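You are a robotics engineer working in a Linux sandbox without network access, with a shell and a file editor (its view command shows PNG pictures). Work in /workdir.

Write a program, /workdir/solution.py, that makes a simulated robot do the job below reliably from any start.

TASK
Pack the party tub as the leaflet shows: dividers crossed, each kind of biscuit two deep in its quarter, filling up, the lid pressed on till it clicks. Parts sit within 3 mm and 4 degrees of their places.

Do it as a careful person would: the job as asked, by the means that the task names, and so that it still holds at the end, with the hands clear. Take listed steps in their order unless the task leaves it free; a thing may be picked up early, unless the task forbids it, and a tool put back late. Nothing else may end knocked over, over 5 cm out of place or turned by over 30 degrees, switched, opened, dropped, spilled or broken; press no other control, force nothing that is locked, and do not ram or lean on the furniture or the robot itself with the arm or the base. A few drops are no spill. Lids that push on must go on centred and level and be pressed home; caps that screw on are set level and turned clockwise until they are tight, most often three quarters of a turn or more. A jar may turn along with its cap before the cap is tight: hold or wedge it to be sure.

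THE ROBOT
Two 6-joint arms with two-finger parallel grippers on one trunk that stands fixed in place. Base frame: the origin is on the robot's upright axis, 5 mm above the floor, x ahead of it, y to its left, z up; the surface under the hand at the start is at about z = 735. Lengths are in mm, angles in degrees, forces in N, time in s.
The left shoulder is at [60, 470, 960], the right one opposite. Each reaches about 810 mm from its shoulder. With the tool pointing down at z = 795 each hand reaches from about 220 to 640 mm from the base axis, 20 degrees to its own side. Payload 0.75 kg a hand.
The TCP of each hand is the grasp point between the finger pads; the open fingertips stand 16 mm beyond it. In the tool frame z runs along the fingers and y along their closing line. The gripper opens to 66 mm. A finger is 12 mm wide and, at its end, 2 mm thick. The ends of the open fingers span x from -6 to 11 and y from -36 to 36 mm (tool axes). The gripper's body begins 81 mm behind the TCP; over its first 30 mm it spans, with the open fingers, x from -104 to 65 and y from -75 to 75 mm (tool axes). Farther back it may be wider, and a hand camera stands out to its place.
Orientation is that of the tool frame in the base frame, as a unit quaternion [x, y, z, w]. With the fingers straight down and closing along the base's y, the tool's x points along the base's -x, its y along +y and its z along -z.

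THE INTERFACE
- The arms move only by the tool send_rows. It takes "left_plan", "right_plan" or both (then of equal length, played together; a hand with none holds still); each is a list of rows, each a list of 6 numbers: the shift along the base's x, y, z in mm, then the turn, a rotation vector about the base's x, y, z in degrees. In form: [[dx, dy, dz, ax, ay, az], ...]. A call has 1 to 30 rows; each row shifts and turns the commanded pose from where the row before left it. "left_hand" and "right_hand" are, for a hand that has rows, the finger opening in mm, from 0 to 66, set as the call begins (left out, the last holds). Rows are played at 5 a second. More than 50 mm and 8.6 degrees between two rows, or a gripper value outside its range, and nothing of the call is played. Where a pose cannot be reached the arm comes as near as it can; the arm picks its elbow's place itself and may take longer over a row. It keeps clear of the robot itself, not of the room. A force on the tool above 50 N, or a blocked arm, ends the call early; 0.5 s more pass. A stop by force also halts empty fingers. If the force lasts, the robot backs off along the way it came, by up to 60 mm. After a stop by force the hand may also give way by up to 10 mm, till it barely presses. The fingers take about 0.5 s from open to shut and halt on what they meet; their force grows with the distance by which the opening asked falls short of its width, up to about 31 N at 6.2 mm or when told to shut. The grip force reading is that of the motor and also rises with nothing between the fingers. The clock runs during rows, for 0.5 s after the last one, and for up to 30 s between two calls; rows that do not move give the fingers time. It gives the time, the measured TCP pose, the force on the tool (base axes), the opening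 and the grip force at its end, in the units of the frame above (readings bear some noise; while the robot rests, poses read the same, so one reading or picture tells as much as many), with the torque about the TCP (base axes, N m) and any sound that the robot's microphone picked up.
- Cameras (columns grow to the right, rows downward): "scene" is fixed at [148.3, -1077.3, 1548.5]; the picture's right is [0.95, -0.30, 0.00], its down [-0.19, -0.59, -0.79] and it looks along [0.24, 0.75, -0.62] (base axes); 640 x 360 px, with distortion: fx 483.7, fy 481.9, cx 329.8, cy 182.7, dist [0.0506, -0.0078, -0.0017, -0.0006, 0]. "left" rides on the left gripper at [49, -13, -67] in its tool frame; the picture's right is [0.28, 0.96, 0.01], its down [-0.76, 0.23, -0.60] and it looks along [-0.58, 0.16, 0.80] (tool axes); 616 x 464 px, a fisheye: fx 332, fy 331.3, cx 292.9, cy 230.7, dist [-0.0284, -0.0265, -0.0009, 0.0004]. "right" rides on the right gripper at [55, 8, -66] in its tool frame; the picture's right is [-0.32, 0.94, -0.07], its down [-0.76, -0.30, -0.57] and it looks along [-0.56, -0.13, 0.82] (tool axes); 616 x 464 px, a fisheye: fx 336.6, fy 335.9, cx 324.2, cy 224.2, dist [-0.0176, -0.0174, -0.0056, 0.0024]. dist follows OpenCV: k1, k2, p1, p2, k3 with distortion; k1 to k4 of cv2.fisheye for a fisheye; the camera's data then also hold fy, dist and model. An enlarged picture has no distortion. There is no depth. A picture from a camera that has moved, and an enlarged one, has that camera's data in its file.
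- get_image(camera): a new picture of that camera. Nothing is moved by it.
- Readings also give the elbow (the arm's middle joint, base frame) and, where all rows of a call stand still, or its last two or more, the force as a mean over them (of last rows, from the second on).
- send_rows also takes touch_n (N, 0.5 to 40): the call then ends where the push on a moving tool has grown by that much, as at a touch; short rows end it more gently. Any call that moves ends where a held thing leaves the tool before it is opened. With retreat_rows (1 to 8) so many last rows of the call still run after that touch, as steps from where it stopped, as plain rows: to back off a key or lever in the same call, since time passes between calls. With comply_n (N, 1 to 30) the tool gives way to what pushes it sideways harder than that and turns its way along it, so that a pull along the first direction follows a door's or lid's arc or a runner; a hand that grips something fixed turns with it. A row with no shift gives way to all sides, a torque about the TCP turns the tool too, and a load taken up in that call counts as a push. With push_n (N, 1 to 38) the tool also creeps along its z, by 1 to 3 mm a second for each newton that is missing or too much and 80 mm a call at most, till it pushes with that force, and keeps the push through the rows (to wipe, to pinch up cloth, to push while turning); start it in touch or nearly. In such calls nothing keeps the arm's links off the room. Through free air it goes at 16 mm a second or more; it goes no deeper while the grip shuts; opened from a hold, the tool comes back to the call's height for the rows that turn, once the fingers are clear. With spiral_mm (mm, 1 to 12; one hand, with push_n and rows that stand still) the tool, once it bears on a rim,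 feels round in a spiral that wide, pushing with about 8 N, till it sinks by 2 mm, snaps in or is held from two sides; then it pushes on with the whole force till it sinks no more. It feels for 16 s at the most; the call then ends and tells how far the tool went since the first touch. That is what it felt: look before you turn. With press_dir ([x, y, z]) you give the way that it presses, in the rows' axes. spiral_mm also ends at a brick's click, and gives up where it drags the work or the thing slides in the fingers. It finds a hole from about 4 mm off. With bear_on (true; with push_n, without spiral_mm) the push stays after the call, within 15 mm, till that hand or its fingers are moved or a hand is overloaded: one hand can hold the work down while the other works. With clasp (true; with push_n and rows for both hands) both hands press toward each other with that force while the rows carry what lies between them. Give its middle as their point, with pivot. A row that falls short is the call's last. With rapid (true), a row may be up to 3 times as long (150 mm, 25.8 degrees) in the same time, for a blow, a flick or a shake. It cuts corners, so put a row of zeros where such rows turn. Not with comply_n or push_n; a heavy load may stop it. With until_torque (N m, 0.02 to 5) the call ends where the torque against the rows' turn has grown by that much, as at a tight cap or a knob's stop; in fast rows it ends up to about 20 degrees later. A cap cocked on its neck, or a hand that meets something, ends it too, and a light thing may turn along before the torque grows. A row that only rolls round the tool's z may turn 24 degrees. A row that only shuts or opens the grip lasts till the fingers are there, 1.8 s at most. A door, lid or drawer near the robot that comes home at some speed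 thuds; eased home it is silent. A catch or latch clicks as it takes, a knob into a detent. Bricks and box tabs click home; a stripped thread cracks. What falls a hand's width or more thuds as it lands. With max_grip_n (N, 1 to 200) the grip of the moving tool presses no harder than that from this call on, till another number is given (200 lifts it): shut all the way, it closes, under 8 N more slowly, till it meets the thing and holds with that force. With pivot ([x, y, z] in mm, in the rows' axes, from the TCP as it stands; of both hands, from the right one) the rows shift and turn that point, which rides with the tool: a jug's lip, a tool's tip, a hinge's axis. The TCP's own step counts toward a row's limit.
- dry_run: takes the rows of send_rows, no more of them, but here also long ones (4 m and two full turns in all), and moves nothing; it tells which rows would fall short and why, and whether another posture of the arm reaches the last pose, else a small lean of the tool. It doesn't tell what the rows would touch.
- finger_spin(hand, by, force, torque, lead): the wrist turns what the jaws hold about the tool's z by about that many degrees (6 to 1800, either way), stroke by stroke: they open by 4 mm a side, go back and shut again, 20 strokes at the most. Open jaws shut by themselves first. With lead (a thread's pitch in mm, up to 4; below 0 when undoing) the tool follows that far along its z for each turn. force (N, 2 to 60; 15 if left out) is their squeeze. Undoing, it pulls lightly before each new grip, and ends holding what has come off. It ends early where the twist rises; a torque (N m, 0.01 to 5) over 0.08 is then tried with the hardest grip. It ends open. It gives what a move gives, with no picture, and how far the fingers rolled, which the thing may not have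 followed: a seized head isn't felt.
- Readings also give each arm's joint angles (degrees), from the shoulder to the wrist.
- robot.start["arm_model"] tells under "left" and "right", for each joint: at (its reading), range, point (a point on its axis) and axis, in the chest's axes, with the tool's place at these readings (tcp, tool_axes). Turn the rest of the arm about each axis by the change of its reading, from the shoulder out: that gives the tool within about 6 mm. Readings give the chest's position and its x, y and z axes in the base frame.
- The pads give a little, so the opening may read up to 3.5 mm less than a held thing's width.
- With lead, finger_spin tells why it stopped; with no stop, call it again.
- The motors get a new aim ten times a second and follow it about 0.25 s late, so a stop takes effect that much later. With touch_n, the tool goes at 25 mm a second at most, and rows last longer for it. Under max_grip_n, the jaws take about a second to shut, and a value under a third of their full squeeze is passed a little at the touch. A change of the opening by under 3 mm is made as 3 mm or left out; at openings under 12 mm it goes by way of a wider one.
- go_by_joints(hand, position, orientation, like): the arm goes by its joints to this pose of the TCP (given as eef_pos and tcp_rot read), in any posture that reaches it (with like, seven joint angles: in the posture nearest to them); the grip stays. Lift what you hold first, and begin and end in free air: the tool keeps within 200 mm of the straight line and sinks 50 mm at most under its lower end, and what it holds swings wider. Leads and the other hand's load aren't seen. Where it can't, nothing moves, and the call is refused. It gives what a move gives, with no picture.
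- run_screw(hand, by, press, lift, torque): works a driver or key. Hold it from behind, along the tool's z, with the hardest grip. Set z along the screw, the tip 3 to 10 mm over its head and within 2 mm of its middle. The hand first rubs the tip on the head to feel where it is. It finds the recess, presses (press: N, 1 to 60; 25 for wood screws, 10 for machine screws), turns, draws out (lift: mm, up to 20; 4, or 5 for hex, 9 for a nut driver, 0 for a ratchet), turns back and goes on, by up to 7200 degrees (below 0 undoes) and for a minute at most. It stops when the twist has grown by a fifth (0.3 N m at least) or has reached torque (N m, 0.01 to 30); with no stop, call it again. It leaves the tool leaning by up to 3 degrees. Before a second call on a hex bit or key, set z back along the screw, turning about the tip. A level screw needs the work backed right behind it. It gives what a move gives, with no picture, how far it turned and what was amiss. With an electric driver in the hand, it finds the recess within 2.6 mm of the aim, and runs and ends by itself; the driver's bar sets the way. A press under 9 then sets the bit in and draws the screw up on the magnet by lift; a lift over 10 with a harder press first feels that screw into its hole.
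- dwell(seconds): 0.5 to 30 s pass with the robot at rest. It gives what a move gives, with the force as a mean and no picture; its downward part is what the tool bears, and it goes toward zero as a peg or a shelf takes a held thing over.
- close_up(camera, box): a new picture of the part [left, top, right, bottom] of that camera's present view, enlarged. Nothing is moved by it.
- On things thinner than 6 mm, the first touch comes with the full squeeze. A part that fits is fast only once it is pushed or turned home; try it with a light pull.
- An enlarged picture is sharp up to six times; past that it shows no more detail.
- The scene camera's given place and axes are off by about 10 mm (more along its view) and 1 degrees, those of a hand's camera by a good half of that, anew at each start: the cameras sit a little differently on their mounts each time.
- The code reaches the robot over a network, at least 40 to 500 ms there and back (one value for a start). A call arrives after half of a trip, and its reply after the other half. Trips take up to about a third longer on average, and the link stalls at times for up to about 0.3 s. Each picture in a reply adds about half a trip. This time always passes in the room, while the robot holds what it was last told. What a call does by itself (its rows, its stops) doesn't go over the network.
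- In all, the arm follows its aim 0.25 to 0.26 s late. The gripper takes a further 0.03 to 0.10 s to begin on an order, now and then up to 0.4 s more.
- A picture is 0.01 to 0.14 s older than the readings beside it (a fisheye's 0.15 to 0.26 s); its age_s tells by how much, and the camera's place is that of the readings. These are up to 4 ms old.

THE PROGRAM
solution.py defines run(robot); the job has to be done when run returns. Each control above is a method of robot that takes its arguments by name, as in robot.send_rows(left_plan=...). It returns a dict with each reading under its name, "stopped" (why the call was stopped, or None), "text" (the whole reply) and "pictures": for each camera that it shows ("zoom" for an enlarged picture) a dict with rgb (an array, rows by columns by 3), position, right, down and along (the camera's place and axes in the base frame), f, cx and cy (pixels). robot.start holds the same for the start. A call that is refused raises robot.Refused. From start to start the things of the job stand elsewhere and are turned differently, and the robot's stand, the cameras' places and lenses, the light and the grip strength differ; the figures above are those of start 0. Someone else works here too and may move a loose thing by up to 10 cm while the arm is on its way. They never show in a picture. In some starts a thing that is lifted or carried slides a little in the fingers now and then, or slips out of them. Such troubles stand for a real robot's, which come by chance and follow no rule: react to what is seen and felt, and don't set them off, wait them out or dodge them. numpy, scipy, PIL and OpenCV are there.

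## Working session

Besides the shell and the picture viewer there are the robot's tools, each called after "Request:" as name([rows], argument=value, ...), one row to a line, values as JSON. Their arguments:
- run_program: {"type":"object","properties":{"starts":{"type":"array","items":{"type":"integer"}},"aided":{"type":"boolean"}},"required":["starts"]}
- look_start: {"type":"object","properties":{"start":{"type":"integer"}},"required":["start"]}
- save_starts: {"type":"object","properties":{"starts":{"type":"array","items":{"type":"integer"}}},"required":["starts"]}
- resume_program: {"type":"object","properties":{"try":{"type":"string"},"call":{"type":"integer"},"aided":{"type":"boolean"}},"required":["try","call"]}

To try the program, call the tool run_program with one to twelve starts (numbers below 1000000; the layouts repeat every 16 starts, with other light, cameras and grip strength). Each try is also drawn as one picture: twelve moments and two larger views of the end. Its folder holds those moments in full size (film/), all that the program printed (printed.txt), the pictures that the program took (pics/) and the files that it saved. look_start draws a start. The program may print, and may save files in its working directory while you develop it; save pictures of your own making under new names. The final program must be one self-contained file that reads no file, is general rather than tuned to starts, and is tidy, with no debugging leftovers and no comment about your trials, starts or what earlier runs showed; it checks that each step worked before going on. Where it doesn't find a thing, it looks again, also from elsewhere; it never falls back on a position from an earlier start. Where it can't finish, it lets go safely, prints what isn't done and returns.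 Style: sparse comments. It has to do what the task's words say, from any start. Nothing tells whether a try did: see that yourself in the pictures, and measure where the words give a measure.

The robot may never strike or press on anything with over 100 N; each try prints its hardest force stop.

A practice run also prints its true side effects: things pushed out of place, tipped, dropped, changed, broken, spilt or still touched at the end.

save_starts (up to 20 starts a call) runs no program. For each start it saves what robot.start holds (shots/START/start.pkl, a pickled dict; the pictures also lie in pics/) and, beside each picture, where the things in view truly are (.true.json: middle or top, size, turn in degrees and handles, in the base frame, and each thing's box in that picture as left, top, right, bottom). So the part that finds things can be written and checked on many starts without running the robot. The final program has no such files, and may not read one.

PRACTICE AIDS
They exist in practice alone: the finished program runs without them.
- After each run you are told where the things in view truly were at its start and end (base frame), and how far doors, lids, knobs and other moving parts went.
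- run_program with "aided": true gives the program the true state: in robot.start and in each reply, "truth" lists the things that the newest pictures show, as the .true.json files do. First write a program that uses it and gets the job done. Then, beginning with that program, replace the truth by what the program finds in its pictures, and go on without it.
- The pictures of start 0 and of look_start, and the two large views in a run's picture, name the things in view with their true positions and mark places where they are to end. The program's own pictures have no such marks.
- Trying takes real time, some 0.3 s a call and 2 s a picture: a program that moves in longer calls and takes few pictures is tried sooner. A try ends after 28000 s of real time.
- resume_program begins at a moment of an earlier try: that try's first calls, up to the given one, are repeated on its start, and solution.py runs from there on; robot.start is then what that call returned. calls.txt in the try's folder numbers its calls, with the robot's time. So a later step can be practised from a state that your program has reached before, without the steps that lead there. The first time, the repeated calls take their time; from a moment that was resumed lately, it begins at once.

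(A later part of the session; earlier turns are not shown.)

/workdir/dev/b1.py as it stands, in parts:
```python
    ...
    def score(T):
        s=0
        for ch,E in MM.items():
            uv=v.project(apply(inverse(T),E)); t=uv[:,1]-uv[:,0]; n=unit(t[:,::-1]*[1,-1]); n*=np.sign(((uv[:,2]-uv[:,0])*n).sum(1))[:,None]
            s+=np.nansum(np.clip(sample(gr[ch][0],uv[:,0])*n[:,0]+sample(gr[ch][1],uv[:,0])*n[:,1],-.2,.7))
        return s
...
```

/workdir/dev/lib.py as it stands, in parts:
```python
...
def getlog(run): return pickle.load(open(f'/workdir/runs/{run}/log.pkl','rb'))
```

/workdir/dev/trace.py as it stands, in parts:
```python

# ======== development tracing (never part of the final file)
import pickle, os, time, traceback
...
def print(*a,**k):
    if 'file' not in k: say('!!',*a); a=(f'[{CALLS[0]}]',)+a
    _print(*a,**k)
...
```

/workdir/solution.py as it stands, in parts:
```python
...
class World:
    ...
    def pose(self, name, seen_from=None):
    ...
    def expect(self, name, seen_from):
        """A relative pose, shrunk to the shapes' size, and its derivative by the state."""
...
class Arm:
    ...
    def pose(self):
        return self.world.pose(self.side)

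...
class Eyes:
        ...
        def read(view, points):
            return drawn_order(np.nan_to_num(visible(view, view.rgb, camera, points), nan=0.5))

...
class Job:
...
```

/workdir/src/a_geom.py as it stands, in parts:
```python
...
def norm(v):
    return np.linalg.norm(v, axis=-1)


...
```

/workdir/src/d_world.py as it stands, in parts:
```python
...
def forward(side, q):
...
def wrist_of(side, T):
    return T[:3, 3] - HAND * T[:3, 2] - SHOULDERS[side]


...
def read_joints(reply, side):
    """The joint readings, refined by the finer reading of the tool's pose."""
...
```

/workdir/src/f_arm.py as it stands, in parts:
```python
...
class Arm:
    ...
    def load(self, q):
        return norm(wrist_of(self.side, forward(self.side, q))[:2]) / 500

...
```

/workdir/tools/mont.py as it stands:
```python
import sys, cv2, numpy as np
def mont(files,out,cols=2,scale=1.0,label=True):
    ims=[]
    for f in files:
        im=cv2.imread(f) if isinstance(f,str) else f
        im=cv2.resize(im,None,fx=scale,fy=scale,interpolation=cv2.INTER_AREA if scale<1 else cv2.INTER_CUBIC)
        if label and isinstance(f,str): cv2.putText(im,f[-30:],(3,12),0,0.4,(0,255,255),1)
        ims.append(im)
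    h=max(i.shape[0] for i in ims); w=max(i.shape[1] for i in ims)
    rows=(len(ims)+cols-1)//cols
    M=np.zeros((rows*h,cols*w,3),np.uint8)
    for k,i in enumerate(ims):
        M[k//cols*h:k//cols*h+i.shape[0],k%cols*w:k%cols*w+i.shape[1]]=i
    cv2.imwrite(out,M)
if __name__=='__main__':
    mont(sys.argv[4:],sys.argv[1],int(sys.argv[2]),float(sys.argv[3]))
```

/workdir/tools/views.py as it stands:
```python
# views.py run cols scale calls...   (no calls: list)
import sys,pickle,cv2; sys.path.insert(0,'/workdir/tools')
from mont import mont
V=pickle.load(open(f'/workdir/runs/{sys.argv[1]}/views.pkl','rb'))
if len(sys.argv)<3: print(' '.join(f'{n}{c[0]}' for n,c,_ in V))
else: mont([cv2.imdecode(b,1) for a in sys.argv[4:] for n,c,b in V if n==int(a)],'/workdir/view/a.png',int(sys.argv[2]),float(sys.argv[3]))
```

```bash
cd /workdir && cat > /tmp/a.py <<'E'
import sys; sys.path.insert(0,'/workdir/dev')
from lib import *
for run,ns in (('014_start1',range(148,157)),('014_start2',range(151,160))):
    L=getlog(run)
    for n in ns:
        name,k,r=L[n]
        if name!='send_rows': print(n,name); continue
        s='left' if 'left_plan' in k else 'right'
        print(n,s,len(k[s+'_plan']),{a:b for a,b in k.items() if 'plan' not in a},r['time_s'],r[s+'_eef_pos'],r[s+'_opening'],r[s+'_grip_force'],r.get('heard'),(r['stopped'] or '')[:150])
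E
python3 /tmp/a.py; grep -h '!!' runs/014_start[123]/trace.txt | cut -c1-150
```

```text
148 right 5 {} 236.3 [365.0, 61.8, 762.1] 54.4 0.0 None 
149 right 3 {} 237.4 [365.4, 60.9, 764.9] 54.4 0.0 None 
150 right 3 {} 238.6 [365.3, 59.6, 760.9] 54.4 0.2 None 
151 right 3 {} 239.8 [366.0, 59.4, 761.3] 54.4 0.2 None 
152 right 3 {} 241.0 [365.8, 59.4, 761.5] 54.4 0.2 None 
153 right 3 {} 242.1 [367.7, 62.3, 767.8] 54.4 0.0 None 
154 right 4 {'max_grip_n': 5, 'right_hand': 0.0} 244.5 [367.6, 62.6, 768.1] 41.8 4.9 None 
155 right 11 {} 246.3 [368.9, 63.8, 792.4] 22.2 0.0 None stopped in row 4 (right hand): the held thing left the tool; the commanded pose is now the measured one
156 right 4 {'right_hand': 0.0} 247.7 [368.9, 63.8, 792.4] 0.0 15.0 None 
151 right 9 {'right_hand': 52.07292786807355} 300.9 [260.8, -42.1, 785.2] 51.2 0.0 None 
152 get_image
153 right 5 {} 303.4 [260.2, -41.6, 772.9] 51.2 0.1 None 
154 right 6 {} 305.5 [259.4, -42.5, 759.5] 51.2 0.1 None 
155 right 3 {} 306.9 [259.3, -42.1, 760.2] 51.2 0.1 None 
156 right 4 {'max_grip_n': 5, 'right_hand': 0.0} 309.4 [260.0, -40.3, 761.3] 39.9 5.7 None 
157 right 11 {} 312.5 [258.9, -39.7, 845.8] 39.9 5.8 None 
158 right 13 {} 316.0 [350.9, -322.1, 841.2] 21.1 0.0 None stopped in row 11 (right hand): the held thing left the tool; the commanded pose is now the measured one
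159 right 4 {'right_hand': 0.0} 317.7 [350.7, -321.9, 841.2] 0.0 0.0 None 
[102] !! pack quarter 2, layer 1: the strawberry biscuit 10 has moved
[142] !! pack quarter 4, layer 1: the pandan biscuit 7 has moved
[155] !! pack quarter 4, layer 1: the right arm was stopped: stopped in row 4 (right hand): the held thing left the tool; the commanded pose is now th
[223] !! pack quarter 2, layer 2: the strawberry biscuit 8 has moved
[158] !! pack quarter 3, layer 1: the right arm was stopped: stopped in row 11 (right hand): the held thing left the tool; the commanded pose is now t
[208] !! pack quarter 1, layer 2: the butter biscuit 7 has moved
[231] !! pack quarter 1, layer 2: the fingers missed the butter biscuit 7
[240] !! pack quarter 1, layer 2: the butter biscuit 7 has moved
[263] !! pack quarter 1, layer 2: the fingers missed the butter biscuit 7
[263] !! Not done: pack quarter 1, layer 2; pack quarter 2, layer 2; pack quarter 3, layer 2; pack quarter 4, layer 2; set the lid on; press the lid h
[89] !! pack quarter 1, layer 1: the fingers missed the butter biscuit 1
[421] !! set the lid on: the lid could not be lined up with the tub
[481] !! set the lid on: the lid could not be lined up with the tub
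[540] !! set the lid on: the lid could not be lined up with the tub
[608] !! set the lid on: the lid could not be lined up with the tub
[609] !! Not done: set the lid on; press the lid home
```

```bash
cd /workdir && cat > /tmp/a.py <<'E'
import sys,re; sys.path.insert(0,'/workdir/dev')
from lib import *
rows=[]
for run in ('014_start1','014_start2','014_start3','014_start0'):
    L=getlog(run)
    for l in open(f'runs/{run}/trace.txt'):
        m=re.match(r'\[(\d+)\]\s+go (\w+) calls (\d+) err \[(.*?)\]',l)
        if m:
            n=int(m[1]); s=m[2]; r=L[n][2]; q=read_joints(r,s); w=norm(wrist_of(s,forward(s,q)))
            e=np.array(m[4].split(),float)
            if norm(e[:3])<15: rows.append((w,int(m[3]),norm(e[:2]),abs(e[2]),norm(e[3:])))
    print(run,[ (n,re.findall(r'\(row.*?\)',r['text'])[0][:70]) for n,(a,k,r) in enumerate(L) if 'out of reach' in r.get('text','') and 'body' not in r['text']][:10])
rows=np.array(rows)
for lo,hi in ((0,350),(350,450),(450,520),(520,550),(550,565),(565,575),(575,600)):
    m=(rows[:,0]>lo)&(rows[:,0]<=hi)
    if m.any(): print(lo,hi,m.sum(),rows[m,1:].mean(0),rows[m,1:].max(0))
L=getlog('014_start1')
for n in range(146,155):
    a,k,r=L[n]
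    if a=='send_rows': print(n,np.sum(k['right_plan'],0),read_joints(r,'right'),r['right_force'])
E
python3 /tmp/a.py; awk -F'[][]' '$2>=80 && $2<=89' runs/014_start3/trace.txt | cut -c1-170 | grep -v "trial n"|tail -12; awk -F'[][]' '$2>=360 && $2<=395' runs/014_start3/trace.txt | cut -c1-170 | grep -v "trial n"
```

```text
014_start1 []
014_start2 []
014_start3 []
014_start0 []
0 350 38 [ 2.24  0.77  0.60  0.26] [ 6.00  1.66  2.10  0.55]
350 450 41 [ 1.88  0.89  0.42  0.25] [ 6.00  1.92  1.40  0.60]
450 520 30 [ 1.33  0.78  0.63  0.24] [ 3.00  1.72  2.50  0.51]
520 550 39 [ 1.46  0.78  0.78  0.26] [ 5.00  1.75  2.80  0.57]
550 565 40 [ 1.48  0.81  0.74  0.22] [ 4.00  1.58  2.60  0.37]
565 575 12 [ 1.50  0.72  1.02  0.22] [ 3.00  1.21  2.00  0.44]
575 600 54 [ 1.85  0.85  0.90  0.24] [ 6.00  1.94  4.10  0.54]
147 [ -0.67  -1.66 -12.48  -0.04   0.10   0.14] [ 59.95  61.37  44.00   0.20  65.19 -14.89] [0.9, 3.4, 3.7]
148 [ -1.72   0.89 -11.78  -0.04   0.08   0.27] [ 59.96  62.52  44.19   0.71  64.05 -15.57] [-0.8, -1.7, 4.4]
149 [ 5.60  7.30 33.16  2.30 -1.64 -0.37] [ 59.93  62.00  44.70   0.54  64.01 -15.29] [15.8, 26.2, -7.1]
150 [ -3.63  -6.56 -30.15  -2.32   1.31  -0.03] [ 59.89  62.39  44.68   0.50  64.01 -15.17] [-12.0, -24.2, 3.8]
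151 [ 1.06  5.20 16.17  1.28 -0.81  0.34] [ 59.90  62.38  44.62   0.24  64.01 -15.16] [-2.6, -4.7, -1.5]
152 [ 0.71  0.08  0.74  0.22  0.24 -0.23] [ 59.89  62.37  44.59   0.32  64.11 -15.17] [-7.1, -10.3, -3.2]
153 [ 0.56  0.18  0.66  0.01 -0.15  0.03] [ 59.87  62.37  43.40   0.33  64.81 -15.18] [-7.1, -11.7, -0.7]
154 [ 0.00  0.00  0.00  0.00  0.00  0.00] [ 59.90  62.35  43.38   0.32  64.78 -15.17] [-8.6, -13.3, -0.1]
[80]       accept strawberry biscuit 6: change in right frame [-0.1  0.1 -0.7 -0.3  0.1 -0.4] k 0.940
[80]    notice_biscuits -> ['butter biscuit 1', 'pandan biscuit 4', 'pandan biscuit 5', 'chocolate biscuit 2', 'strawberry biscuit 6']
[82]    go right calls 2 err [-0.4  0.2 -1.7 -0.0  0.2 -0.0] F [-4.71, -7.01, 2.72]
[83]    fit right butter biscuit 1 n39/42 share 0.93 surprise 1.8
[83]       accept butter biscuit 1: change in right frame [-0.7  0.3 -2.0 -0.0 -0.0 -0.7] k 0.938
[84]    go right calls 1 err [ 0.6  0.9  1.8  0.3  0.0 -0.1] F [2.95, 4.82, 4.74]
[87]    go right calls 3 err [-0.2  0.6 -0.5  0.2  0.1 -0.0] F [-1.3, -1.32, -6.49]
[88] STOPPED stopped in row 4 (right hand): the held thing left the tool; the commanded pose is now the measured one
[88]    grip (0, 5) {} -> 21.4 0.1
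[89]    grip (np.float64(49.35550523373988),) {} -> 49.5 0.1
[89] !! pack quarter 1, layer 1: the fingers missed the butter biscuit 1
[89] == recover
[361]    fit right tub n37/39 share 0.95 surprise 1.8
[361]       accept tub: change in right frame [-1.6 -0.1  1.5  0.1  0.0  0.0] k 0.939
[361]    fit right chocolate biscuit 7 n39/42 share 0.93 surprise 2.1
[361]       accept chocolate biscuit 7: change in right frame [-2.4 -2.7 -1.3  0.5 -1.7 -0.0] k 0.939
[361] == set_lid
[361] == take_lid
[361] == locate right lid
[363]    fit right lid n61/61 share 1.00 surprise 1.4
[363]       accept lid: change in right frame [ 2.1 -0.2 -0.7  0.0  0.0  0.1] k 0.938
[364]    go right calls 1 err [ 0.8  0.3  0.9  0.2  0.0 -0.0] F [5.22, 2.5, 5.09]
[365]    fit right lid n42/42 share 1.00 surprise 1.0
[365]       accept lid: change in right frame [ 0.6 -0.3 -0.8  0.1 -0.1  0.0] k 0.938
[366]    go right calls 1 err [-0.0  0.4  0.4  0.0  0.2 -0.1] F [5.41, 1.17, 4.72]
[367]    go right calls 1 err [-0.2  0.2  1.0  0.0  0.1 -0.1] F [6.07, 1.79, 4.79]
[368]    grip (0, 200) {} -> 23.1 20.2
[369] == hover right
[370]    go right calls 1 err [-0.4  1.0 -1.6 -0.2 -0.0 -0.0] F [-20.3, -17.2, -3.14]
[371]    fit right lid n31/32 share 0.97 surprise 0.7
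[371]       accept lid: change in right frame [-0.5 -0.2 -0.5  0.2  0.1  0.1] k 0.938
[371]    fit right tub n22/33 share 0.67 surprise 1.9
[371]       accept tub: change in right frame [-1.7  0.1  1.4 -0.0 -0.1 -0.1] k 0.938
[371] == hover right
[372]    go right calls 1 err [-1.0 -0.2  1.1 -0.1 -0.1 -0.2] F [4.13, 3.68, 4.46]
[373]    fit right lid n32/32 share 1.00 surprise 0.3
[373]       accept lid: change in right frame [ 0.1 -0.1 -0.0 -0.1 -0.0 -0.0] k 0.938
[373]    fit right tub n12/21 share 0.57 surprise 1.4
[373] == locate right tub
[376]    fit right tub n20/41 share 0.49 surprise 1.3
[376]    fit right tub n20/41 share 0.49 surprise 1.3
[376]    fit right tub n20/41 share 0.49 surprise 1.3
[376]    fit right tub n10/40 share 0.25 surprise 4.2
[378]    fit right tub n28/44 share 0.64 surprise 1.8
[378]    fit right tub n28/44 share 0.64 surprise 1.8
[378]    fit right tub n8/42 share 0.19 surprise 7.8
[378]    fit right tub n27/43 share 0.63 surprise 1.8
[380]    fit right tub n19/29 share 0.66 surprise 0.9
[380]    fit right tub n19/29 share 0.66 surprise 0.9
[380]    fit right tub n19/29 share 0.66 surprise 0.9
[380]    fit right tub n19/29 share 0.66 surprise 0.9
[382]    fit right tub n28/41 share 0.68 surprise 1.5
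[382]       accept tub: change in right frame [ 0.7  0.2  1.4 -0.2  0.0  0.0] k 0.937
[383]    go right calls 1 err [ 0.7  0.0 -1.9 -0.1  0.2  0.2] F [3.91, 4.01, 4.07]
[384]    fit right lid n32/32 share 1.00 surprise 0.3
[384]       accept lid: change in right frame [ 0.0 -0.0 -0.0 -0.0 -0.0 -0.0] k 0.937
[384]    fit right tub n11/21 share 0.52 surprise 0.6
[384] == locate right tub
[387]    fit right tub n22/41 share 0.54 surprise 1.3
[387]    fit right tub n22/41 share 0.54 surprise 1.3
[387]    fit right tub n21/41 share 0.51 surprise 1.3
[387]    fit right tub n22/41 share 0.54 surprise 1.3
[389]    fit right tub n25/42 share 0.60 surprise 2.2
[389]    fit right tub n25/42 share 0.60 surprise 2.2
[389]    fit right tub n7/42 share 0.17 surprise 7.7
[389]    fit right tub n25/42 share 0.60 surprise 2.2
[391]    fit right tub n20/28 share 0.71 surprise 1.3
[391]       accept tub: change in right frame [ 1.5  0.1 -0.5  0.0  0.2 -0.1] k 0.938
[392]    go right calls 1 err [-1.0  0.4  0.4  0.2 -0.1 -0.1] F [1.7, 0.91, 3.58]
[393]    fit right lid n32/32 share 1.00 surprise 0.3
[393]       accept lid: change in right frame [ 0.0 -0.0 -0.0 -0.0 -0.0 -0.0] k 0.938
[393]    fit right tub n11/28 share 0.39 surprise 0.9
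[393] == locate right tub
```

```bash
cd /workdir && python3 tools/views.py 014_start1 3 0.6 144 146 158 && cp view/a.png view/b.png && python3 tools/views.py 014_start3 3 0.6 80 83 91 371 373 376 && python3 tools/mont.py view/a.png 1 1 view/b.png view/a.png
```

```text
(no output)
```

View /workdir/view/a.png

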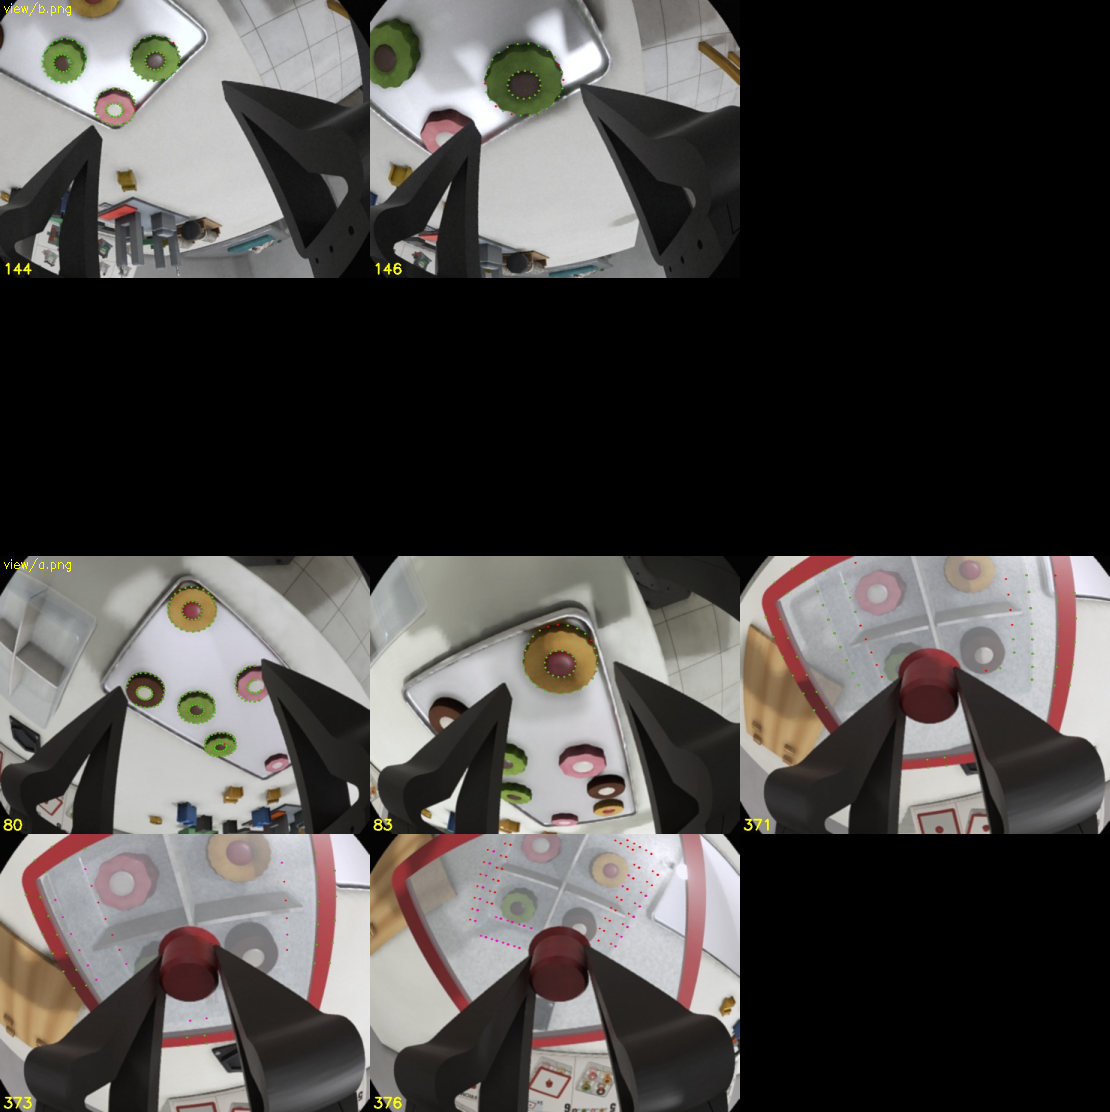

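```bash
cd /workdir && sed -n 1,76p dev/m1.py | grep -n -i -E "45|diag|turn" | cut -c1-220; cat > tools/score.py <<'E'
# score.py run... : end state from the newest truth in each aided log, and what was placed when
import sys,pickle,numpy as np
def rz(a): a=np.radians(a); return np.array([[np.cos(a),-np.sin(a)],[np.sin(a),np.cos(a)]])
def state(T):
    tub=[t for t in T if t['name']=='party tub']
    if not tub: return ''
    tub=tub[0]; k=tub['size'][0]/160; yaw=(tub['yaw']+45)%90-45; out=[]
    for t in T:
        p=(np.array(t['centre'][:2])-tub['centre'][:2])@rz(yaw); z=t['foot_top_z'][0]-tub['foot_top_z'][0]
        if abs(p).max()>90 or t is tub: continue
        if t['name'].endswith(' biscuit'): e=p-np.sign(p)*39.4*k; out.append(f"{t['name'][:2]}{'FB'[int(p[0]>0)]}{'RL'[int(p[1]>0)]} z{z:.0f} ({e[0]:.1f},{e[1]:.1f}){'!' if np.hypot(*e)>2.7 else ''}"+(f" tilt{t['tilt']}" if t['tilt']>1 else ''))
        elif 'divider' in t['name'] or 'lid' in t['name']: out.append(f"{t['name'][4:7]} z{z:.0f} ({p[0]:.1f},{p[1]:.1f}) y{(t['yaw']-yaw+45)%90-45:.0f} t{t['tilt']}")
    return '; '.join(out)
if __name__=='__main__':
    for run in sys.argv[1:]:
        L=pickle.load(open(f'/workdir/runs/{run}/log.pkl','rb'))
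        T=[r['truth'] for _,_,r in L if r.get('truth') and r.get('pictures') and any(t['name']=='party tub' for t in r['truth'])]
        print(run,state(T[-1]))
E
python3 tools/score.py 014_start0 014_start1 014_start2 014_start3; ls runs/014_start1/film; tail -3 runs/014_start1/calls.txt; cat runs/014_start1/printed.txt | cut -c1-200
```

```text
2:def thing(name,k=0,when='start'): return [t for t in TRUTH[when] if t['name']==name][k]
9:    return w,arms,E
10:def find(E,v,name,th,c,rad=45,T=None):
14:        if name in E.things and E.track(v,name,start=C,reach=6): return
16:        if f.share>.55: E.adopt(v,name,th,C,f); return
21:        return
54:    for hd,op in((0,60),(45,60),(0,50),(45,50)):
56:        R.go(g(80),within=1.5,opening=op); find(E,E.look('right'),'tub',TUB,tub()[:3,3]); R.go(g(45),within=1.2); z=[]
70:    R.go(seat(-1),step=2); R.grip(45); R.go(shifted(R.pose,[0,0,50]),step=10); E.look('left','tub'); tell('tub lid','party')
014_start0 div z4 (0.0,0.0) y0 t2; div z4 (0.0,0.0) y0 t180; stFR z4 (0.8,-1.8); buFL z4 (1.0,0.6)
014_start1 div z4 (1.0,0.1) y0 t0; div z4 (1.0,0.1) y0 t180; paBL z17 (3.7,0.8)!; paBL z4 (2.9,-0.3)!; chBR z4 (3.3,1.5)!; chBR z17 (2.5,-0.5); stFR z4 (1.1,0.7); stFR z17 (1.2,-0.3); buFL z17 (-0.5,0.8); buFL z4 (0.7,-1.1); lid z42 (0.0,0.0) y0 t0
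014_start2 div z4 (0.0,0.0) y0 t0; div z4 (0.0,0.0) y0 t180; paBL z15 (3.6,-3.5)!; chBR z4 (2.3,-1.1); chBL z3 (2.2,13.4)! tilt180; stFR z4 (1.7,-0.0); buFL z4 (1.6,2.5)!
014_start3 div z4 (0.0,0.0) y0 t0; div z4 (0.0,0.0) y0 t178; chBL z4 (1.6,-0.9); chBL z15 (2.5,-2.0)!; paBR z15 (2.4,1.2); paBR z4 (2.4,2.1)!; stFR z15 (1.4,0.6); stFR z4 (3.5,1.5)!; buFL z15 (-0.3,-0.3); buFL z4 (1.7,-0.5); lid z207 (-48.9,72.5) y43 t10
00_0s.png
01_27s.png
02_51s.png
03_87s.png
04_111s.png
05_142s.png
06_179s.png
07_224s.png
08_278s.png
09_385s.png
10_476s.png
11_588s.png
346 585.0 s send_rows
347 585.0 s get_image
348 587.5 s send_rows
[102] pack quarter 2, layer 1: the strawberry biscuit 10 has moved
[142] pack quarter 4, layer 1: the pandan biscuit 7 has moved
[155] pack quarter 4, layer 1: the right arm was stopped: stopped in row 4 (right hand): the held thing left the tool; the commanded pose is now the measured one
[223] pack quarter 2, layer 2: the strawberry biscuit 8 has moved
```

Request:
save_starts(starts=[100,101,102,103,104,105,106,107,108,109,110,111,112,113,114,115,116,117,118,119])

```text
shots/100: start.pkl, pics/000_scene.true.json, pics/000_right.true.json, pics/000_left.true.json
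shots/101: start.pkl, pics/000_scene.true.json, pics/000_right.true.json, pics/000_left.true.json
shots/102: start.pkl, pics/000_scene.true.json, pics/000_right.true.json, pics/000_left.true.json
shots/103: start.pkl, pics/000_scene.true.json, pics/000_right.true.json, pics/000_left.true.json
shots/104: start.pkl, pics/000_scene.true.json, pics/000_right.true.json, pics/000_left.true.json
shots/105: start.pkl, pics/000_scene.true.json, pics/000_right.true.json, pics/000_left.true.json
shots/106: start.pkl, pics/000_scene.true.json, pics/000_right.true.json, pics/000_left.true.json
shots/107: start.pkl, pics/000_scene.true.json, pics/000_right.true.json, pics/000_left.true.json
shots/108: start.pkl, pics/000_scene.true.json, pics/000_right.true.json, pics/000_left.true.json
shots/109: start.pkl, pics/000_scene.true.json, pics/000_right.true.json, pics/000_left.true.json
shots/110: start.pkl, pics/000_scene.true.json, pics/000_right.true.json, pics/000_left.true.json
shots/111: start.pkl, pics/000_scene.true.json, pics/000_right.true.json, pics/000_left.true.json
shots/112: start.pkl, pics/000_scene.true.json, pics/000_right.true.json, pics/000_left.true.json
shots/113: start.pkl, pics/000_scene.true.json, pics/000_right.true.json, pics/000_left.true.json
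shots/114: start.pkl, pics/000_scene.true.json, pics/000_right.true.json, pics/000_left.true.json
shots/115: start.pkl, pics/000_scene.true.json, pics/000_right.true.json, pics/000_left.true.json
shots/116: start.pkl, pics/000_scene.true.json, pics/000_right.true.json, pics/000_left.true.json
shots/117: start.pkl, pics/000_scene.true.json, pics/000_right.true.json, pics/000_left.true.json
shots/118: start.pkl, pics/000_scene.true.json, pics/000_right.true.json, pics/000_left.true.json
shots/119: start.pkl, pics/000_scene.true.json, pics/000_right.true.json, pics/000_left.true.json
```

```bash
cd /workdir && cat > /tmp/a.py <<'E'
import json,glob,collections
c=collections.Counter()
for f in glob.glob('shots/*/pics/*.true.json'):
    T=json.load(open(f)); T=T if isinstance(T,list) else T.get('things')
    for t in T:
        if t['name'].endswith(' biscuit') or 'tub' in t['name']: c[(t['name'].split()[-1],t.get('tilt'))]+=1
print(c)
E
python3 /tmp/a.py; grep -E "hover|accept (tub|.* biscuit)|go right|grip" runs/014_start3/trace.txt | awk '/hover/{p=1} p{print} /accept .* biscuit/{ if(seen){p=0;seen=0} } /grip \([0-9][0-9]/{ if(p) seen=1}' | cut -c1-130 | sed -n 17,75p
```

```text
Counter({('biscuit', 0): 864, ('tub', 0): 108, ('divider', 0): 108, ('divider', 180): 108, ('lid', 0): 108, ('leaflet', 0): 6})
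[75]    grip (11.7,) {} -> 11.9 0.0
[78]       accept tub: change in right frame [ 0.0 -0.0  0.6  0.2  0.2  0.2] k 0.940
[80]       accept butter biscuit 1: change in right frame [-2.3  2.1 -1.5 -0.0 -0.1 -1.4] k 0.943
[102] == hover right
[103]    go right calls 1 err [ 0.9 -1.3  0.1 -0.0 -0.2 -0.1] F [2.99, 3.29, 4.68]
[104]       accept butter biscuit 1: change in right frame [ 0.2  0.4 -0.8  0.3  0.3  0.0] k 0.939
[104]       accept tub: change in right frame [ 2.3 -0.5  1.2 -0.2  0.1 -0.1] k 0.939
[105]    go right calls 1 err [-0.2 -0.8  0.2 -0.3 -0.1  0.0] F [4.75, 4.27, 4.43]
[107]    grip (42.6,) {} -> 42.6 0.1
[110]       accept tub: change in right frame [-1.0  1.7  1.1 -0.0 -0.0  0.8] k 0.938
[110]       accept butter biscuit 1: change in right frame [-0.4 -0.8 -1.7  0.1 -0.2 -0.0] k 0.938
[141] == hover right
[142]    go right calls 1 err [ 1.1 -0.9  0.3 -0.2  0.2  0.0] F [3.06, 2.95, 4.52]
[143]       accept strawberry biscuit 6: change in right frame [-0.2  0.3 -0.9  0.2 -0.7 -0.0] k 0.939
[143]       accept tub: change in right frame [-0.0  2.1  1.3  0.0  0.1  0.0] k 0.939
[146]    go right calls 3 err [ 0.2  0.6  0.5  0.2 -0.1 -0.1] F [16.38, 13.33, -5.59]
[148]    grip (42.3,) {} -> 40.6 0.0
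[151]       accept tub: change in right frame [ 3.5 -0.8  1.3  0.2  0.2 -0.1] k 0.938
[151]       accept strawberry biscuit 6: change in right frame [-2.0 -0.8 -1.1  0.6 -0.0  0.0] k 0.938
[180] == hover right
[182]    go right calls 2 err [-1.0 -0.4 -1.5 -0.0  0.3 -0.0] F [-19.3, -13.8, 0.18]
[183]       accept pandan biscuit 4: change in right frame [ 0.2 -0.2 -0.8  0.3 -0.2 -0.0] k 0.939
[183]       accept tub: change in right frame [ 1.9 -1.4  1.9  0.3 -0.1  0.0] k 0.939
[185]    go right calls 2 err [ 0.7  0.4  0.1 -0.1 -0.3 -0.0] F [17.25, 12.25, -5.48]
[187]    grip (43.0,) {} -> 40.3 0.1
[190]       accept tub: change in right frame [ 2.4 -0.6  1.1  0.2  0.0  0.3] k 0.939
[190]       accept pandan biscuit 4: change in right frame [-1.1  0.6 -1.1  0.4 -0.4 -0.0] k 0.939
[201] == hover right
[202]    go right calls 1 err [ 0.3 -0.5  1.1  0.2 -0.1 -0.1] F [4.65, 5.38, 4.99]
[203]       accept chocolate biscuit 2: change in right frame [ 0.4 -0.1 -1.1  0.1  0.1 -0.0] k 0.938
[203]       accept tub: change in right frame [ 0.8 -2.1  1.0 -0.3 -0.0 -0.1] k 0.937
[207]    go right calls 4 err [ 0.3 -0.3 -0.2 -0.0 -0.0 -0.2] F [7.34, 6.99, -5.67]
[209]    grip (42.3,) {} -> 41.9 0.0
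[212]       accept tub: change in right frame [-1.4  0.8  1.6  0.1 -0.2 -0.1] k 0.937
[212]       accept chocolate biscuit 2: change in right frame [-1.1 -2.2 -2.0  0.3 -1.3 -0.0] k 0.937
[240] == hover right
[241]    go right calls 1 err [-1.1  0.8 -0.6  0.1 -0.0 -0.2] F [4.39, 4.5, 4.67]
[242]       accept butter biscuit 3: change in right frame [-0.2  0.2 -2.1  1.0 -0.3  0.0] k 0.939
[242]       accept tub: change in right frame [ 0.7  0.4  0.5 -0.3 -0.0 -0.1] k 0.939
[243]    go right calls 1 err [ 0.2  0.7  0.2 -0.2 -0.0  0.2] F [4.01, 4.76, 4.68]
[245]    grip (45.0,) {} -> 45.2 0.0
[248]       accept tub: change in right frame [-1.2 -0.6  1.3  0.0  0.1  0.1] k 0.939
[248]       accept butter biscuit 3: change in right frame [ 0.4  0.0 -2.0  0.3  0.1 -0.0] k 0.939
[278] == hover right
[279]    go right calls 1 err [ 0.5  1.1 -0.9  0.2 -0.1 -0.1] F [3.43, 3.71, 4.88]
[280]       accept strawberry biscuit 8: change in right frame [ 0.2  0.4 -1.1  0.2 -1.0  0.0] k 0.939
[280]       accept tub: change in right frame [-0.9  1.1  1.0  0.2 -0.1 -0.1] k 0.939
[281]    go right calls 1 err [-0.1 -0.0  0.9  0.2 -0.3  0.1] F [4.14, 3.48, 4.53]
[283]    grip (44.3,) {} -> 44.6 0.0
[286]       accept tub: change in right frame [0.6 0.0 1.1 0.1 0.2 0.1] k 0.939
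[286]       accept strawberry biscuit 8: change in right frame [-1.7 -0.6 -1.7  0.5  0.1  0.0] k 0.939
[313] == hover right
[315]    go right calls 2 err [-0.2  0.3 -0.6  0.0  0.0 -0.0] F [-21.29, -16.07, -0.11]
[316]       accept pandan biscuit 5: change in right frame [-0.5 -0.1 -1.2  0.8  0.5 -0.0] k 0.939
[316]       accept tub: change in right frame [ 0.5 -0.1  0.6  0.2 -0.1  0.1] k 0.939
[317]    go right calls 1 err [-0.5  0.4  0.7  0.1  0.0 -0.1] F [5.39, 3.19, 4.52]
[319]    grip (45.0,) {} -> 44.9 0.1
[322]       accept tub: change in right frame [0.8 0.3 0.9 0.2 0.1 0.2] k 0.939
[322]       accept pandan biscuit 5: change in right frame [-3.0 -1.3 -1.4  0.2  0.2  0.0] k 0.939
```

```bash
cd /workdir && sed -n 52,60p dev/m1.py | cut -c1-260; grep -l . runs/01[0-3]*/printed.txt | while read f; do echo $f; grep -i -E "^(\[[0-9]+\] )?(0|45|hd|depth|wedge)" $f | cut -c1-200; done
```

```text
    L.go(frame(pointing(0),[300,400,1000]))
    for hd,op in((0,60),(45,60),(0,50),(45,50)):
        g=lambda up: tub()@tips_at(pointing(hd),np.array([-38,-38,0])*w.scale+[0,0,up])
        R.go(g(80),within=1.5,opening=op); find(E,E.look('right'),'tub',TUB,tub()[:3,3]); R.go(g(45),within=1.2); z=[]
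        for up in range(36,5,-5):
            R.go(g(up),step=3); z.append(np.r_[up,difference(R.pose,g(0))[:3],R.reply['right_mean force'][2],R.opening])
            if z[-1][3]>up+6: break
        say('PROBE',hd,op,'\n',np.array(z)); E.look('right'); tell('party'); R.go(g(80))
```

```bash
cd /workdir && grep -A8 PROBE runs/01[0-3]*/trace.txt | grep -E "PROBE|\[ ?[0-9 ]+\.[0-9] " | cut -d/ -f2- | sed 's/trace.txt.//' | cut -c1-90 | head -34; grep -h " k " runs/010*/trace.txt | tail -1
```

```text
013_start7/[75] PROBE 0 60 
013_start7/ [[36.0 -0.9  0.5 34.9  5.2 60.4]
013_start7/ [31.0  0.5  0.6 32.2 11.7 60.0]
013_start7/ [26.0  0.9  0.9 31.0 20.3 59.3]
013_start7/ [21.0  3.0  2.1 29.9 33.0 58.1]]
013_start7/[79]       accept tub: change in right frame [ 1.9  0.5  1.9 -0.4  0.3  0.4] k 
013_start7/[83] PROBE 45 60 
013_start7/ [[36.0  0.9 -0.2 39.2 13.1 60.8]
013_start7/ [31.0  1.5 -0.2 38.3 32.1 60.4]]
013_start7/[87]       accept tub: change in right frame [ 7.1 -4.5 -1.1  0.0 -0.1 -1.7] k 
013_start7/[96] PROBE 0 50 
013_start7/ [[36.0 -0.2 -0.4 34.2  5.7 50.5]
013_start7/ [31.0 -0.8 -1.0 29.7  5.4 50.5]
013_start7/ [26.0 -0.6 -0.3 25.4  5.4 50.2]
013_start7/ [21.0  0.9  1.1 21.8  8.5 50.2]
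013_start7/ [16.0  1.7  1.0 20.3 17.8 49.0]
013_start7/ [11.0  3.4  2.1 19.4 30.2 48.3]]
013_start7/[99]    go right calls 1 err [ 0.5  0.7  0.8  0.0  0.0 -0.3] F [-2.63, -2.66, -
013_start7/[108] PROBE 45 50 
013_start7/ [[36.0 -0.8 -0.2 34.4  5.8 50.5]
013_start7/ [31.0  0.1 -0.6 30.1  5.0 50.5]
013_start7/ [26.0 -0.0 -0.7 24.7  4.8 50.5]
013_start7/ [21.0 -0.2 -0.4 20.7  5.6 50.5]
013_start7/ [16.0  1.2  0.4 18.6 12.7 50.2]
013_start7/ [11.0  2.1  1.1 17.7 23.9 50.2]]
013_start7/[111]    go right calls 1 err [ 1.3  0.1  0.7  0.0 -0.3  0.2] F [11.31, 0.94, -
[161]       accept tub: change in right frame [-0.5  0.5  0.1 -0.1 -0.2  0.1] k 1.058
```

```bash
cd /workdir && cat > dev/replay.py <<'E'
# replays a logged run through that run's own solution.py (without the trace part)
import sys,pickle,cv2,numpy as np
np.set_printoptions(precision=1,suppress=True,linewidth=200,floatmode='fixed',sign=' ')
class Out(BaseException): pass
class Robot:
    class Refused(Exception): pass
    def __init__(s,run):
        s.L=pickle.load(open(f'/workdir/runs/{run}/log.pkl','rb')); s.start=s.L[0][2]; s.n=0; s.truth=s.start.get('truth')
    def __getattr__(s,name):
        def f(**k):
            s.n+=1
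            if s.n>=len(s.L) or s.L[s.n][0]!=name: raise Out(f'diverged at {s.n}')
            r=dict(s.L[s.n][2])
            if r.get('pictures'):
                r['pictures']={c:{a:(cv2.imdecode(b,1) if a=='rgb' else b) for a,b in p.items()} for c,p in r['pictures'].items()}; s.truth=r.get('truth')
            return r
        return f
def module(run,edit=lambda s:s):
    G={'__name__':'sol'}; exec(compile(edit(open(f'/workdir/runs/{run}/solution.py').read().split('# ======== development')[0]),'sol','exec'),G); return G
def true_in_tub(T,kind,guess):
    tub=[t for t in T if t['name']=='party tub'][0]; a=np.radians((tub['yaw']+45)%90-45); R=np.array([[np.cos(a),-np.sin(a)],[np.sin(a),np.cos(a)]])
    P=[np.r_[(np.array(t['centre'][:2])-tub['centre'][:2])@R,t['centre'][2]-tub['foot_top_z'][0]] for t in T if t['name'].startswith(kind)]
    return min(P,key=lambda p:np.linalg.norm(p-guess))
E
cat > /tmp/a.py <<'E'
import sys; sys.path.insert(0,'/workdir/dev')
from replay import *
data=[]
for run in sys.argv[1:]:
    G=module(run); R=Robot(run); Job=G['Job']; ap=G['apply']; G['print']=lambda *a:None
    def est(s,n): return ap(s.world.pose(n,'tub'),[0,0,6*s.world.scale])
    h0,l0,p0,a0=Job.hover,Job.let_go,Job.pack_biscuit,G['World'].accept; S={}
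    def hover(s,arm,*a,**k):
        h0(s,arm,*a,**k)
        if 'bisc' in arm.held: e=est(s,arm.held); S['h']=e-true_in_tub(R.truth,arm.held[:4],e); S['n']=arm.held
    def let(s,arm,*a):
        if 'bisc' in arm.held: S['r']=est(s,arm.held); S['p']=180-G['tilt_of'](arm.pose); S['t']=G['tilt_of'](s.world.pose(arm.held)); S['hd']=G['yaw_of'](s.world.pose(arm.side,'tub'))%360-180; S['s']=arm.side[0]
        l0(s,arm,*a)
    def pack(s,*a):
        p0(s,*a); e=est(s,S['n']); t=true_in_tub(R.truth,S['n'][:4],e)
        print(run[-2:],S['n'][:4],a,S['s'],f"hd{S['hd']:4.0f} p{S['p']:3.0f} t{S['t']:3.0f}",'hover est-true',S['h'],'final-release',t-S['r'],'post est-true',e-t)
    def acc(s,view,name,f):
        a0(s,view,name,f); data.append((run,R.n,view.camera.split()[0],name,s.expect(name,view.camera)[0],s.scale))
    Job.hover,Job.let_go,Job.pack_biscuit,G['World'].accept=hover,let,pack,acc
    try: G['run'](R)
    except Out as e: print(e)
pickle.dump(data,open(f'/tmp/acc_{sys.argv[1]}.pkl','wb'))
E
(python3 /tmp/a.py 014_start0 014_start1 > /tmp/o1 & python3 /tmp/a.py 014_start2 014_start3 > /tmp/o2; wait); cat /tmp/o1 /tmp/o2
```

```text
t0 butt (0, 0) r hd  90 p  0 t  5 hover est-true [-0.6 -0.1  3.6] final-release [ 1.6  0.4 -8.1] post est-true [-0.8 -0.1  1.4]
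t0 stra (1, 0) r hd  90 p  1 t  6 hover est-true [-1.4 -0.1  3.3] final-release [ 1.8 -0.4 -3.7] post est-true [-0.2 -0.3  0.8]Traceback (most recent call last):
  File "/tmp/a.py", line 20, in <module>
    try: G['run'](R)
         ~~~~~~~~^^^
  File "sol", line 1500, in run
  File "/tmp/a.py", line 15, in pack
    p0(s,*a); e=est(s,S['n']); t=true_in_tub(R.truth,S['n'][:4],e)
    ~~^^^^^^
  File "sol", line 1399, in pack_biscuit
  File "/tmp/a.py", line 10, in hover
    if 'bisc' in arm.held: e=est(s,arm.held); S['h']=e-true_in_tub(R.truth,arm.held[:4],e); S['n']=arm.held
                                                       ~~~~~~~~~~~^^^^^^^^^^^^^^^^^^^^^^^^
  File "/workdir/dev/replay.py", line 21, in true_in_tub
    tub=[t for t in T if t['name']=='party tub'][0]; a=np.radians((tub['yaw']+45)%90-45); R=np.array([[np.cos(a),-np.sin(a)],[np.sin(a),np.cos(a)]])
        ~~~~~~~~~~~~~~~~~~~~~~~~~~~~~~~~~~~~~~~~^^^
IndexError: list index out of range
Traceback (most recent call last):
  File "/tmp/a.py", line 20, in <module>
    try: G['run'](R)
         ~~~~~~~~^^^
  File "sol", line 1500, in run
  File "/tmp/a.py", line 15, in pack
    p0(s,*a); e=est(s,S['n']); t=true_in_tub(R.truth,S['n'][:4],e)
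    ~~^^^^^^
  File "sol", line 1399, in pack_biscuit
  File "/tmp/a.py", line 10, in hover
    if 'bisc' in arm.held: e=est(s,arm.held); S['h']=e-true_in_tub(R.truth,arm.held[:4],e); S['n']=arm.held
                                                       ~~~~~~~~~~~^^^^^^^^^^^^^^^^^^^^^^^^
  File "/workdir/dev/replay.py", line 21, in true_in_tub
    tub=[t for t in T if t['name']=='party tub'][0]; a=np.radians((tub['yaw']+45)%90-45); R=np.array([[np.cos(a),-np.sin(a)],[np.sin(a),np.cos(a)]])
        ~~~~~~~~~~~~~~~~~~~~~~~~~~~~~~~~~~~~~~~~^^^
IndexError: list index out of range
```

```bash
cd /workdir && python3 - <<'E'
s=open('dev/replay.py').read()
s=s.replace("; s.truth=r.get('truth')","\n                new=r.get('truth') or []; s.truth=new+[t for t in s.truth or [] if t['name'] not in {u['name'] for u in new}]")
open('dev/replay.py','w').write(s)
E
cp /tmp/a.py dev/r1.py; export OMP_NUM_THREADS=1 OPENBLAS_NUM_THREADS=1; (python3 dev/r1.py 014_start0 014_start1 > /tmp/o1 2>&1 & python3 dev/r1.py 014_start2 014_start3 > /tmp/o2 2>&1; wait); cat /tmp/o1 /tmp/o2 | tail -30
```

```text
t0 butt (0, 0) r hd  90 p  0 t  5 hover est-true [-0.6 -0.1  3.6] final-release [ 1.6  0.4 -8.1] post est-true [-0.8 -0.1  1.4]
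t0 stra (1, 0) r hd  90 p  1 t  6 hover est-true [-1.4 -0.1  3.3] final-release [ 1.8 -0.4 -3.7] post est-true [-0.2 -0.3  0.8]
t1 butt (0, 0) r hd  -0 p  0 t  1 hover est-true [ -59.1 -125.9   58.4] final-release [ 1.1 -1.7 -3.4] post est-true [-0.3  0.5 -0.0]
t1 stra (1, 0) r hd  -0 p  0 t  1 hover est-true [-1.0 -0.9  3.6] final-release [ 1.5  1.5 -4.0] post est-true [-0.4 -1.4 -0.3]
t1 choc (2, 0) r hd  -0 p  0 t  0 hover est-true [-0.1 -0.2  5.2] final-release [ 0.5  0.4 -4.8] post est-true [ 0.8 -0.2  0.8]
t1 pand (3, 0) r hd  -0 p  0 t  0 hover est-true [ 0.2  0.9  3.5] final-release [-0.4 -1.5 -3.6] post est-true [ 1.4 -0.3 -0.4]
t1 butt (0, 1) r hd  -0 p  0 t  1 hover est-true [ 0.5  0.0  3.2] final-release [ 0.3 -0.4 -2.9] post est-true [-0.5  0.3  0.8]
t1 stra (1, 1) r hd  -0 p  1 t  2 hover est-true [-0.5 -0.2  4.4] final-release [ 1.1 -0.0 -2.2] post est-true [-0.2 -0.5  0.9]
t1 choc (2, 1) r hd  -0 p  0 t  1 hover est-true [-0.8 -0.2  5.1] final-release [-0.4  0.3 -4.7] post est-true [ 1.2 -1.1  1.1]
t1 pand (3, 1) r hd   0 p  1 t  8 hover est-true [ 0.2  0.8  4.4] final-release [ 0.1 -0.5 -3.5] post est-true [ 0.8  0.4  0.3]
t2 butt (0, 0) r hd  90 p  0 t  1 hover est-true [  96.4 -180.9   57.9] final-release [ 2.2  0.3 -5.5] post est-true [-1.0  0.2 -0.2]
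t2 stra (1, 0) r hd   0 p  0 t  1 hover est-true [-1.0  0.4  3.8] final-release [ 1.3  0.1 -2.9] post est-true [-0.1 -0.3 -0.3]
t2 choc (2, 0) r hd  -0 p  0 t  1 hover est-true [-1.7  0.6  6.1] final-release [ 0.2  0.4 -4.6] post est-true [ 1.1 -0.4  1.3]
t2 pand (3, 0) r hd  -0 p  1 t  1 hover est-true [-0.5  1.7  3.3] final-release [-0.5 -7.3 -2.1] post est-true [ -3.4   3.7 -11.6]
t3 butt (0, 0) r hd  -0 p  1 t  0 hover est-true [-1.0  0.3  3.9] final-release [ 1.0 -2.5 -5.7] post est-true [-1.2  0.5  0.3]
t3 stra (1, 0) r hd   0 p  0 t  1 hover est-true [-2.5 -0.4  4.3] final-release [ 2.2  0.9 -4.6] post est-true [-0.6 -0.3 -0.4]
t3 pand (2, 0) r hd  -0 p  0 t  2 hover est-true [-0.5 -0.9  3.8] final-release [-0.4  1.0 -3.8] post est-true [ 1.5 -0.6 -0.3]
t3 choc (3, 0) r hd   0 p  9 t  5 hover est-true [-0.9  1.2  3.9] final-release [ 1.3 -1.0 -9.3] post est-true [ 0.7 -0.2  0.6]
t3 butt (0, 1) r hd  -0 p  0 t  2 hover est-true [ 0.7  0.8  2.0] final-release [-1.4 -0.9 -0.4] post est-true [-0.4  0.5  0.8]
t3 stra (1, 1) r hd   0 p  0 t  1 hover est-true [-1.4 -0.6  4.2] final-release [ 2.0  1.1 -3.9] post est-true [-1.0 -1.3  0.4]
t3 pand (2, 1) r hd   0 p  0 t  2 hover est-true [-0.2 -1.3  4.0] final-release [ 0.8  1.1 -3.1] post est-true [ 1.2 -1.0  0.2]
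t3 choc (3, 1) r hd  -0 p  9 t  2 hover est-true [-1.6  0.8  4.4] final-release [ 0.8 -2.3 -3.4] post est-true [ 1.2  1.4  0.4]
```

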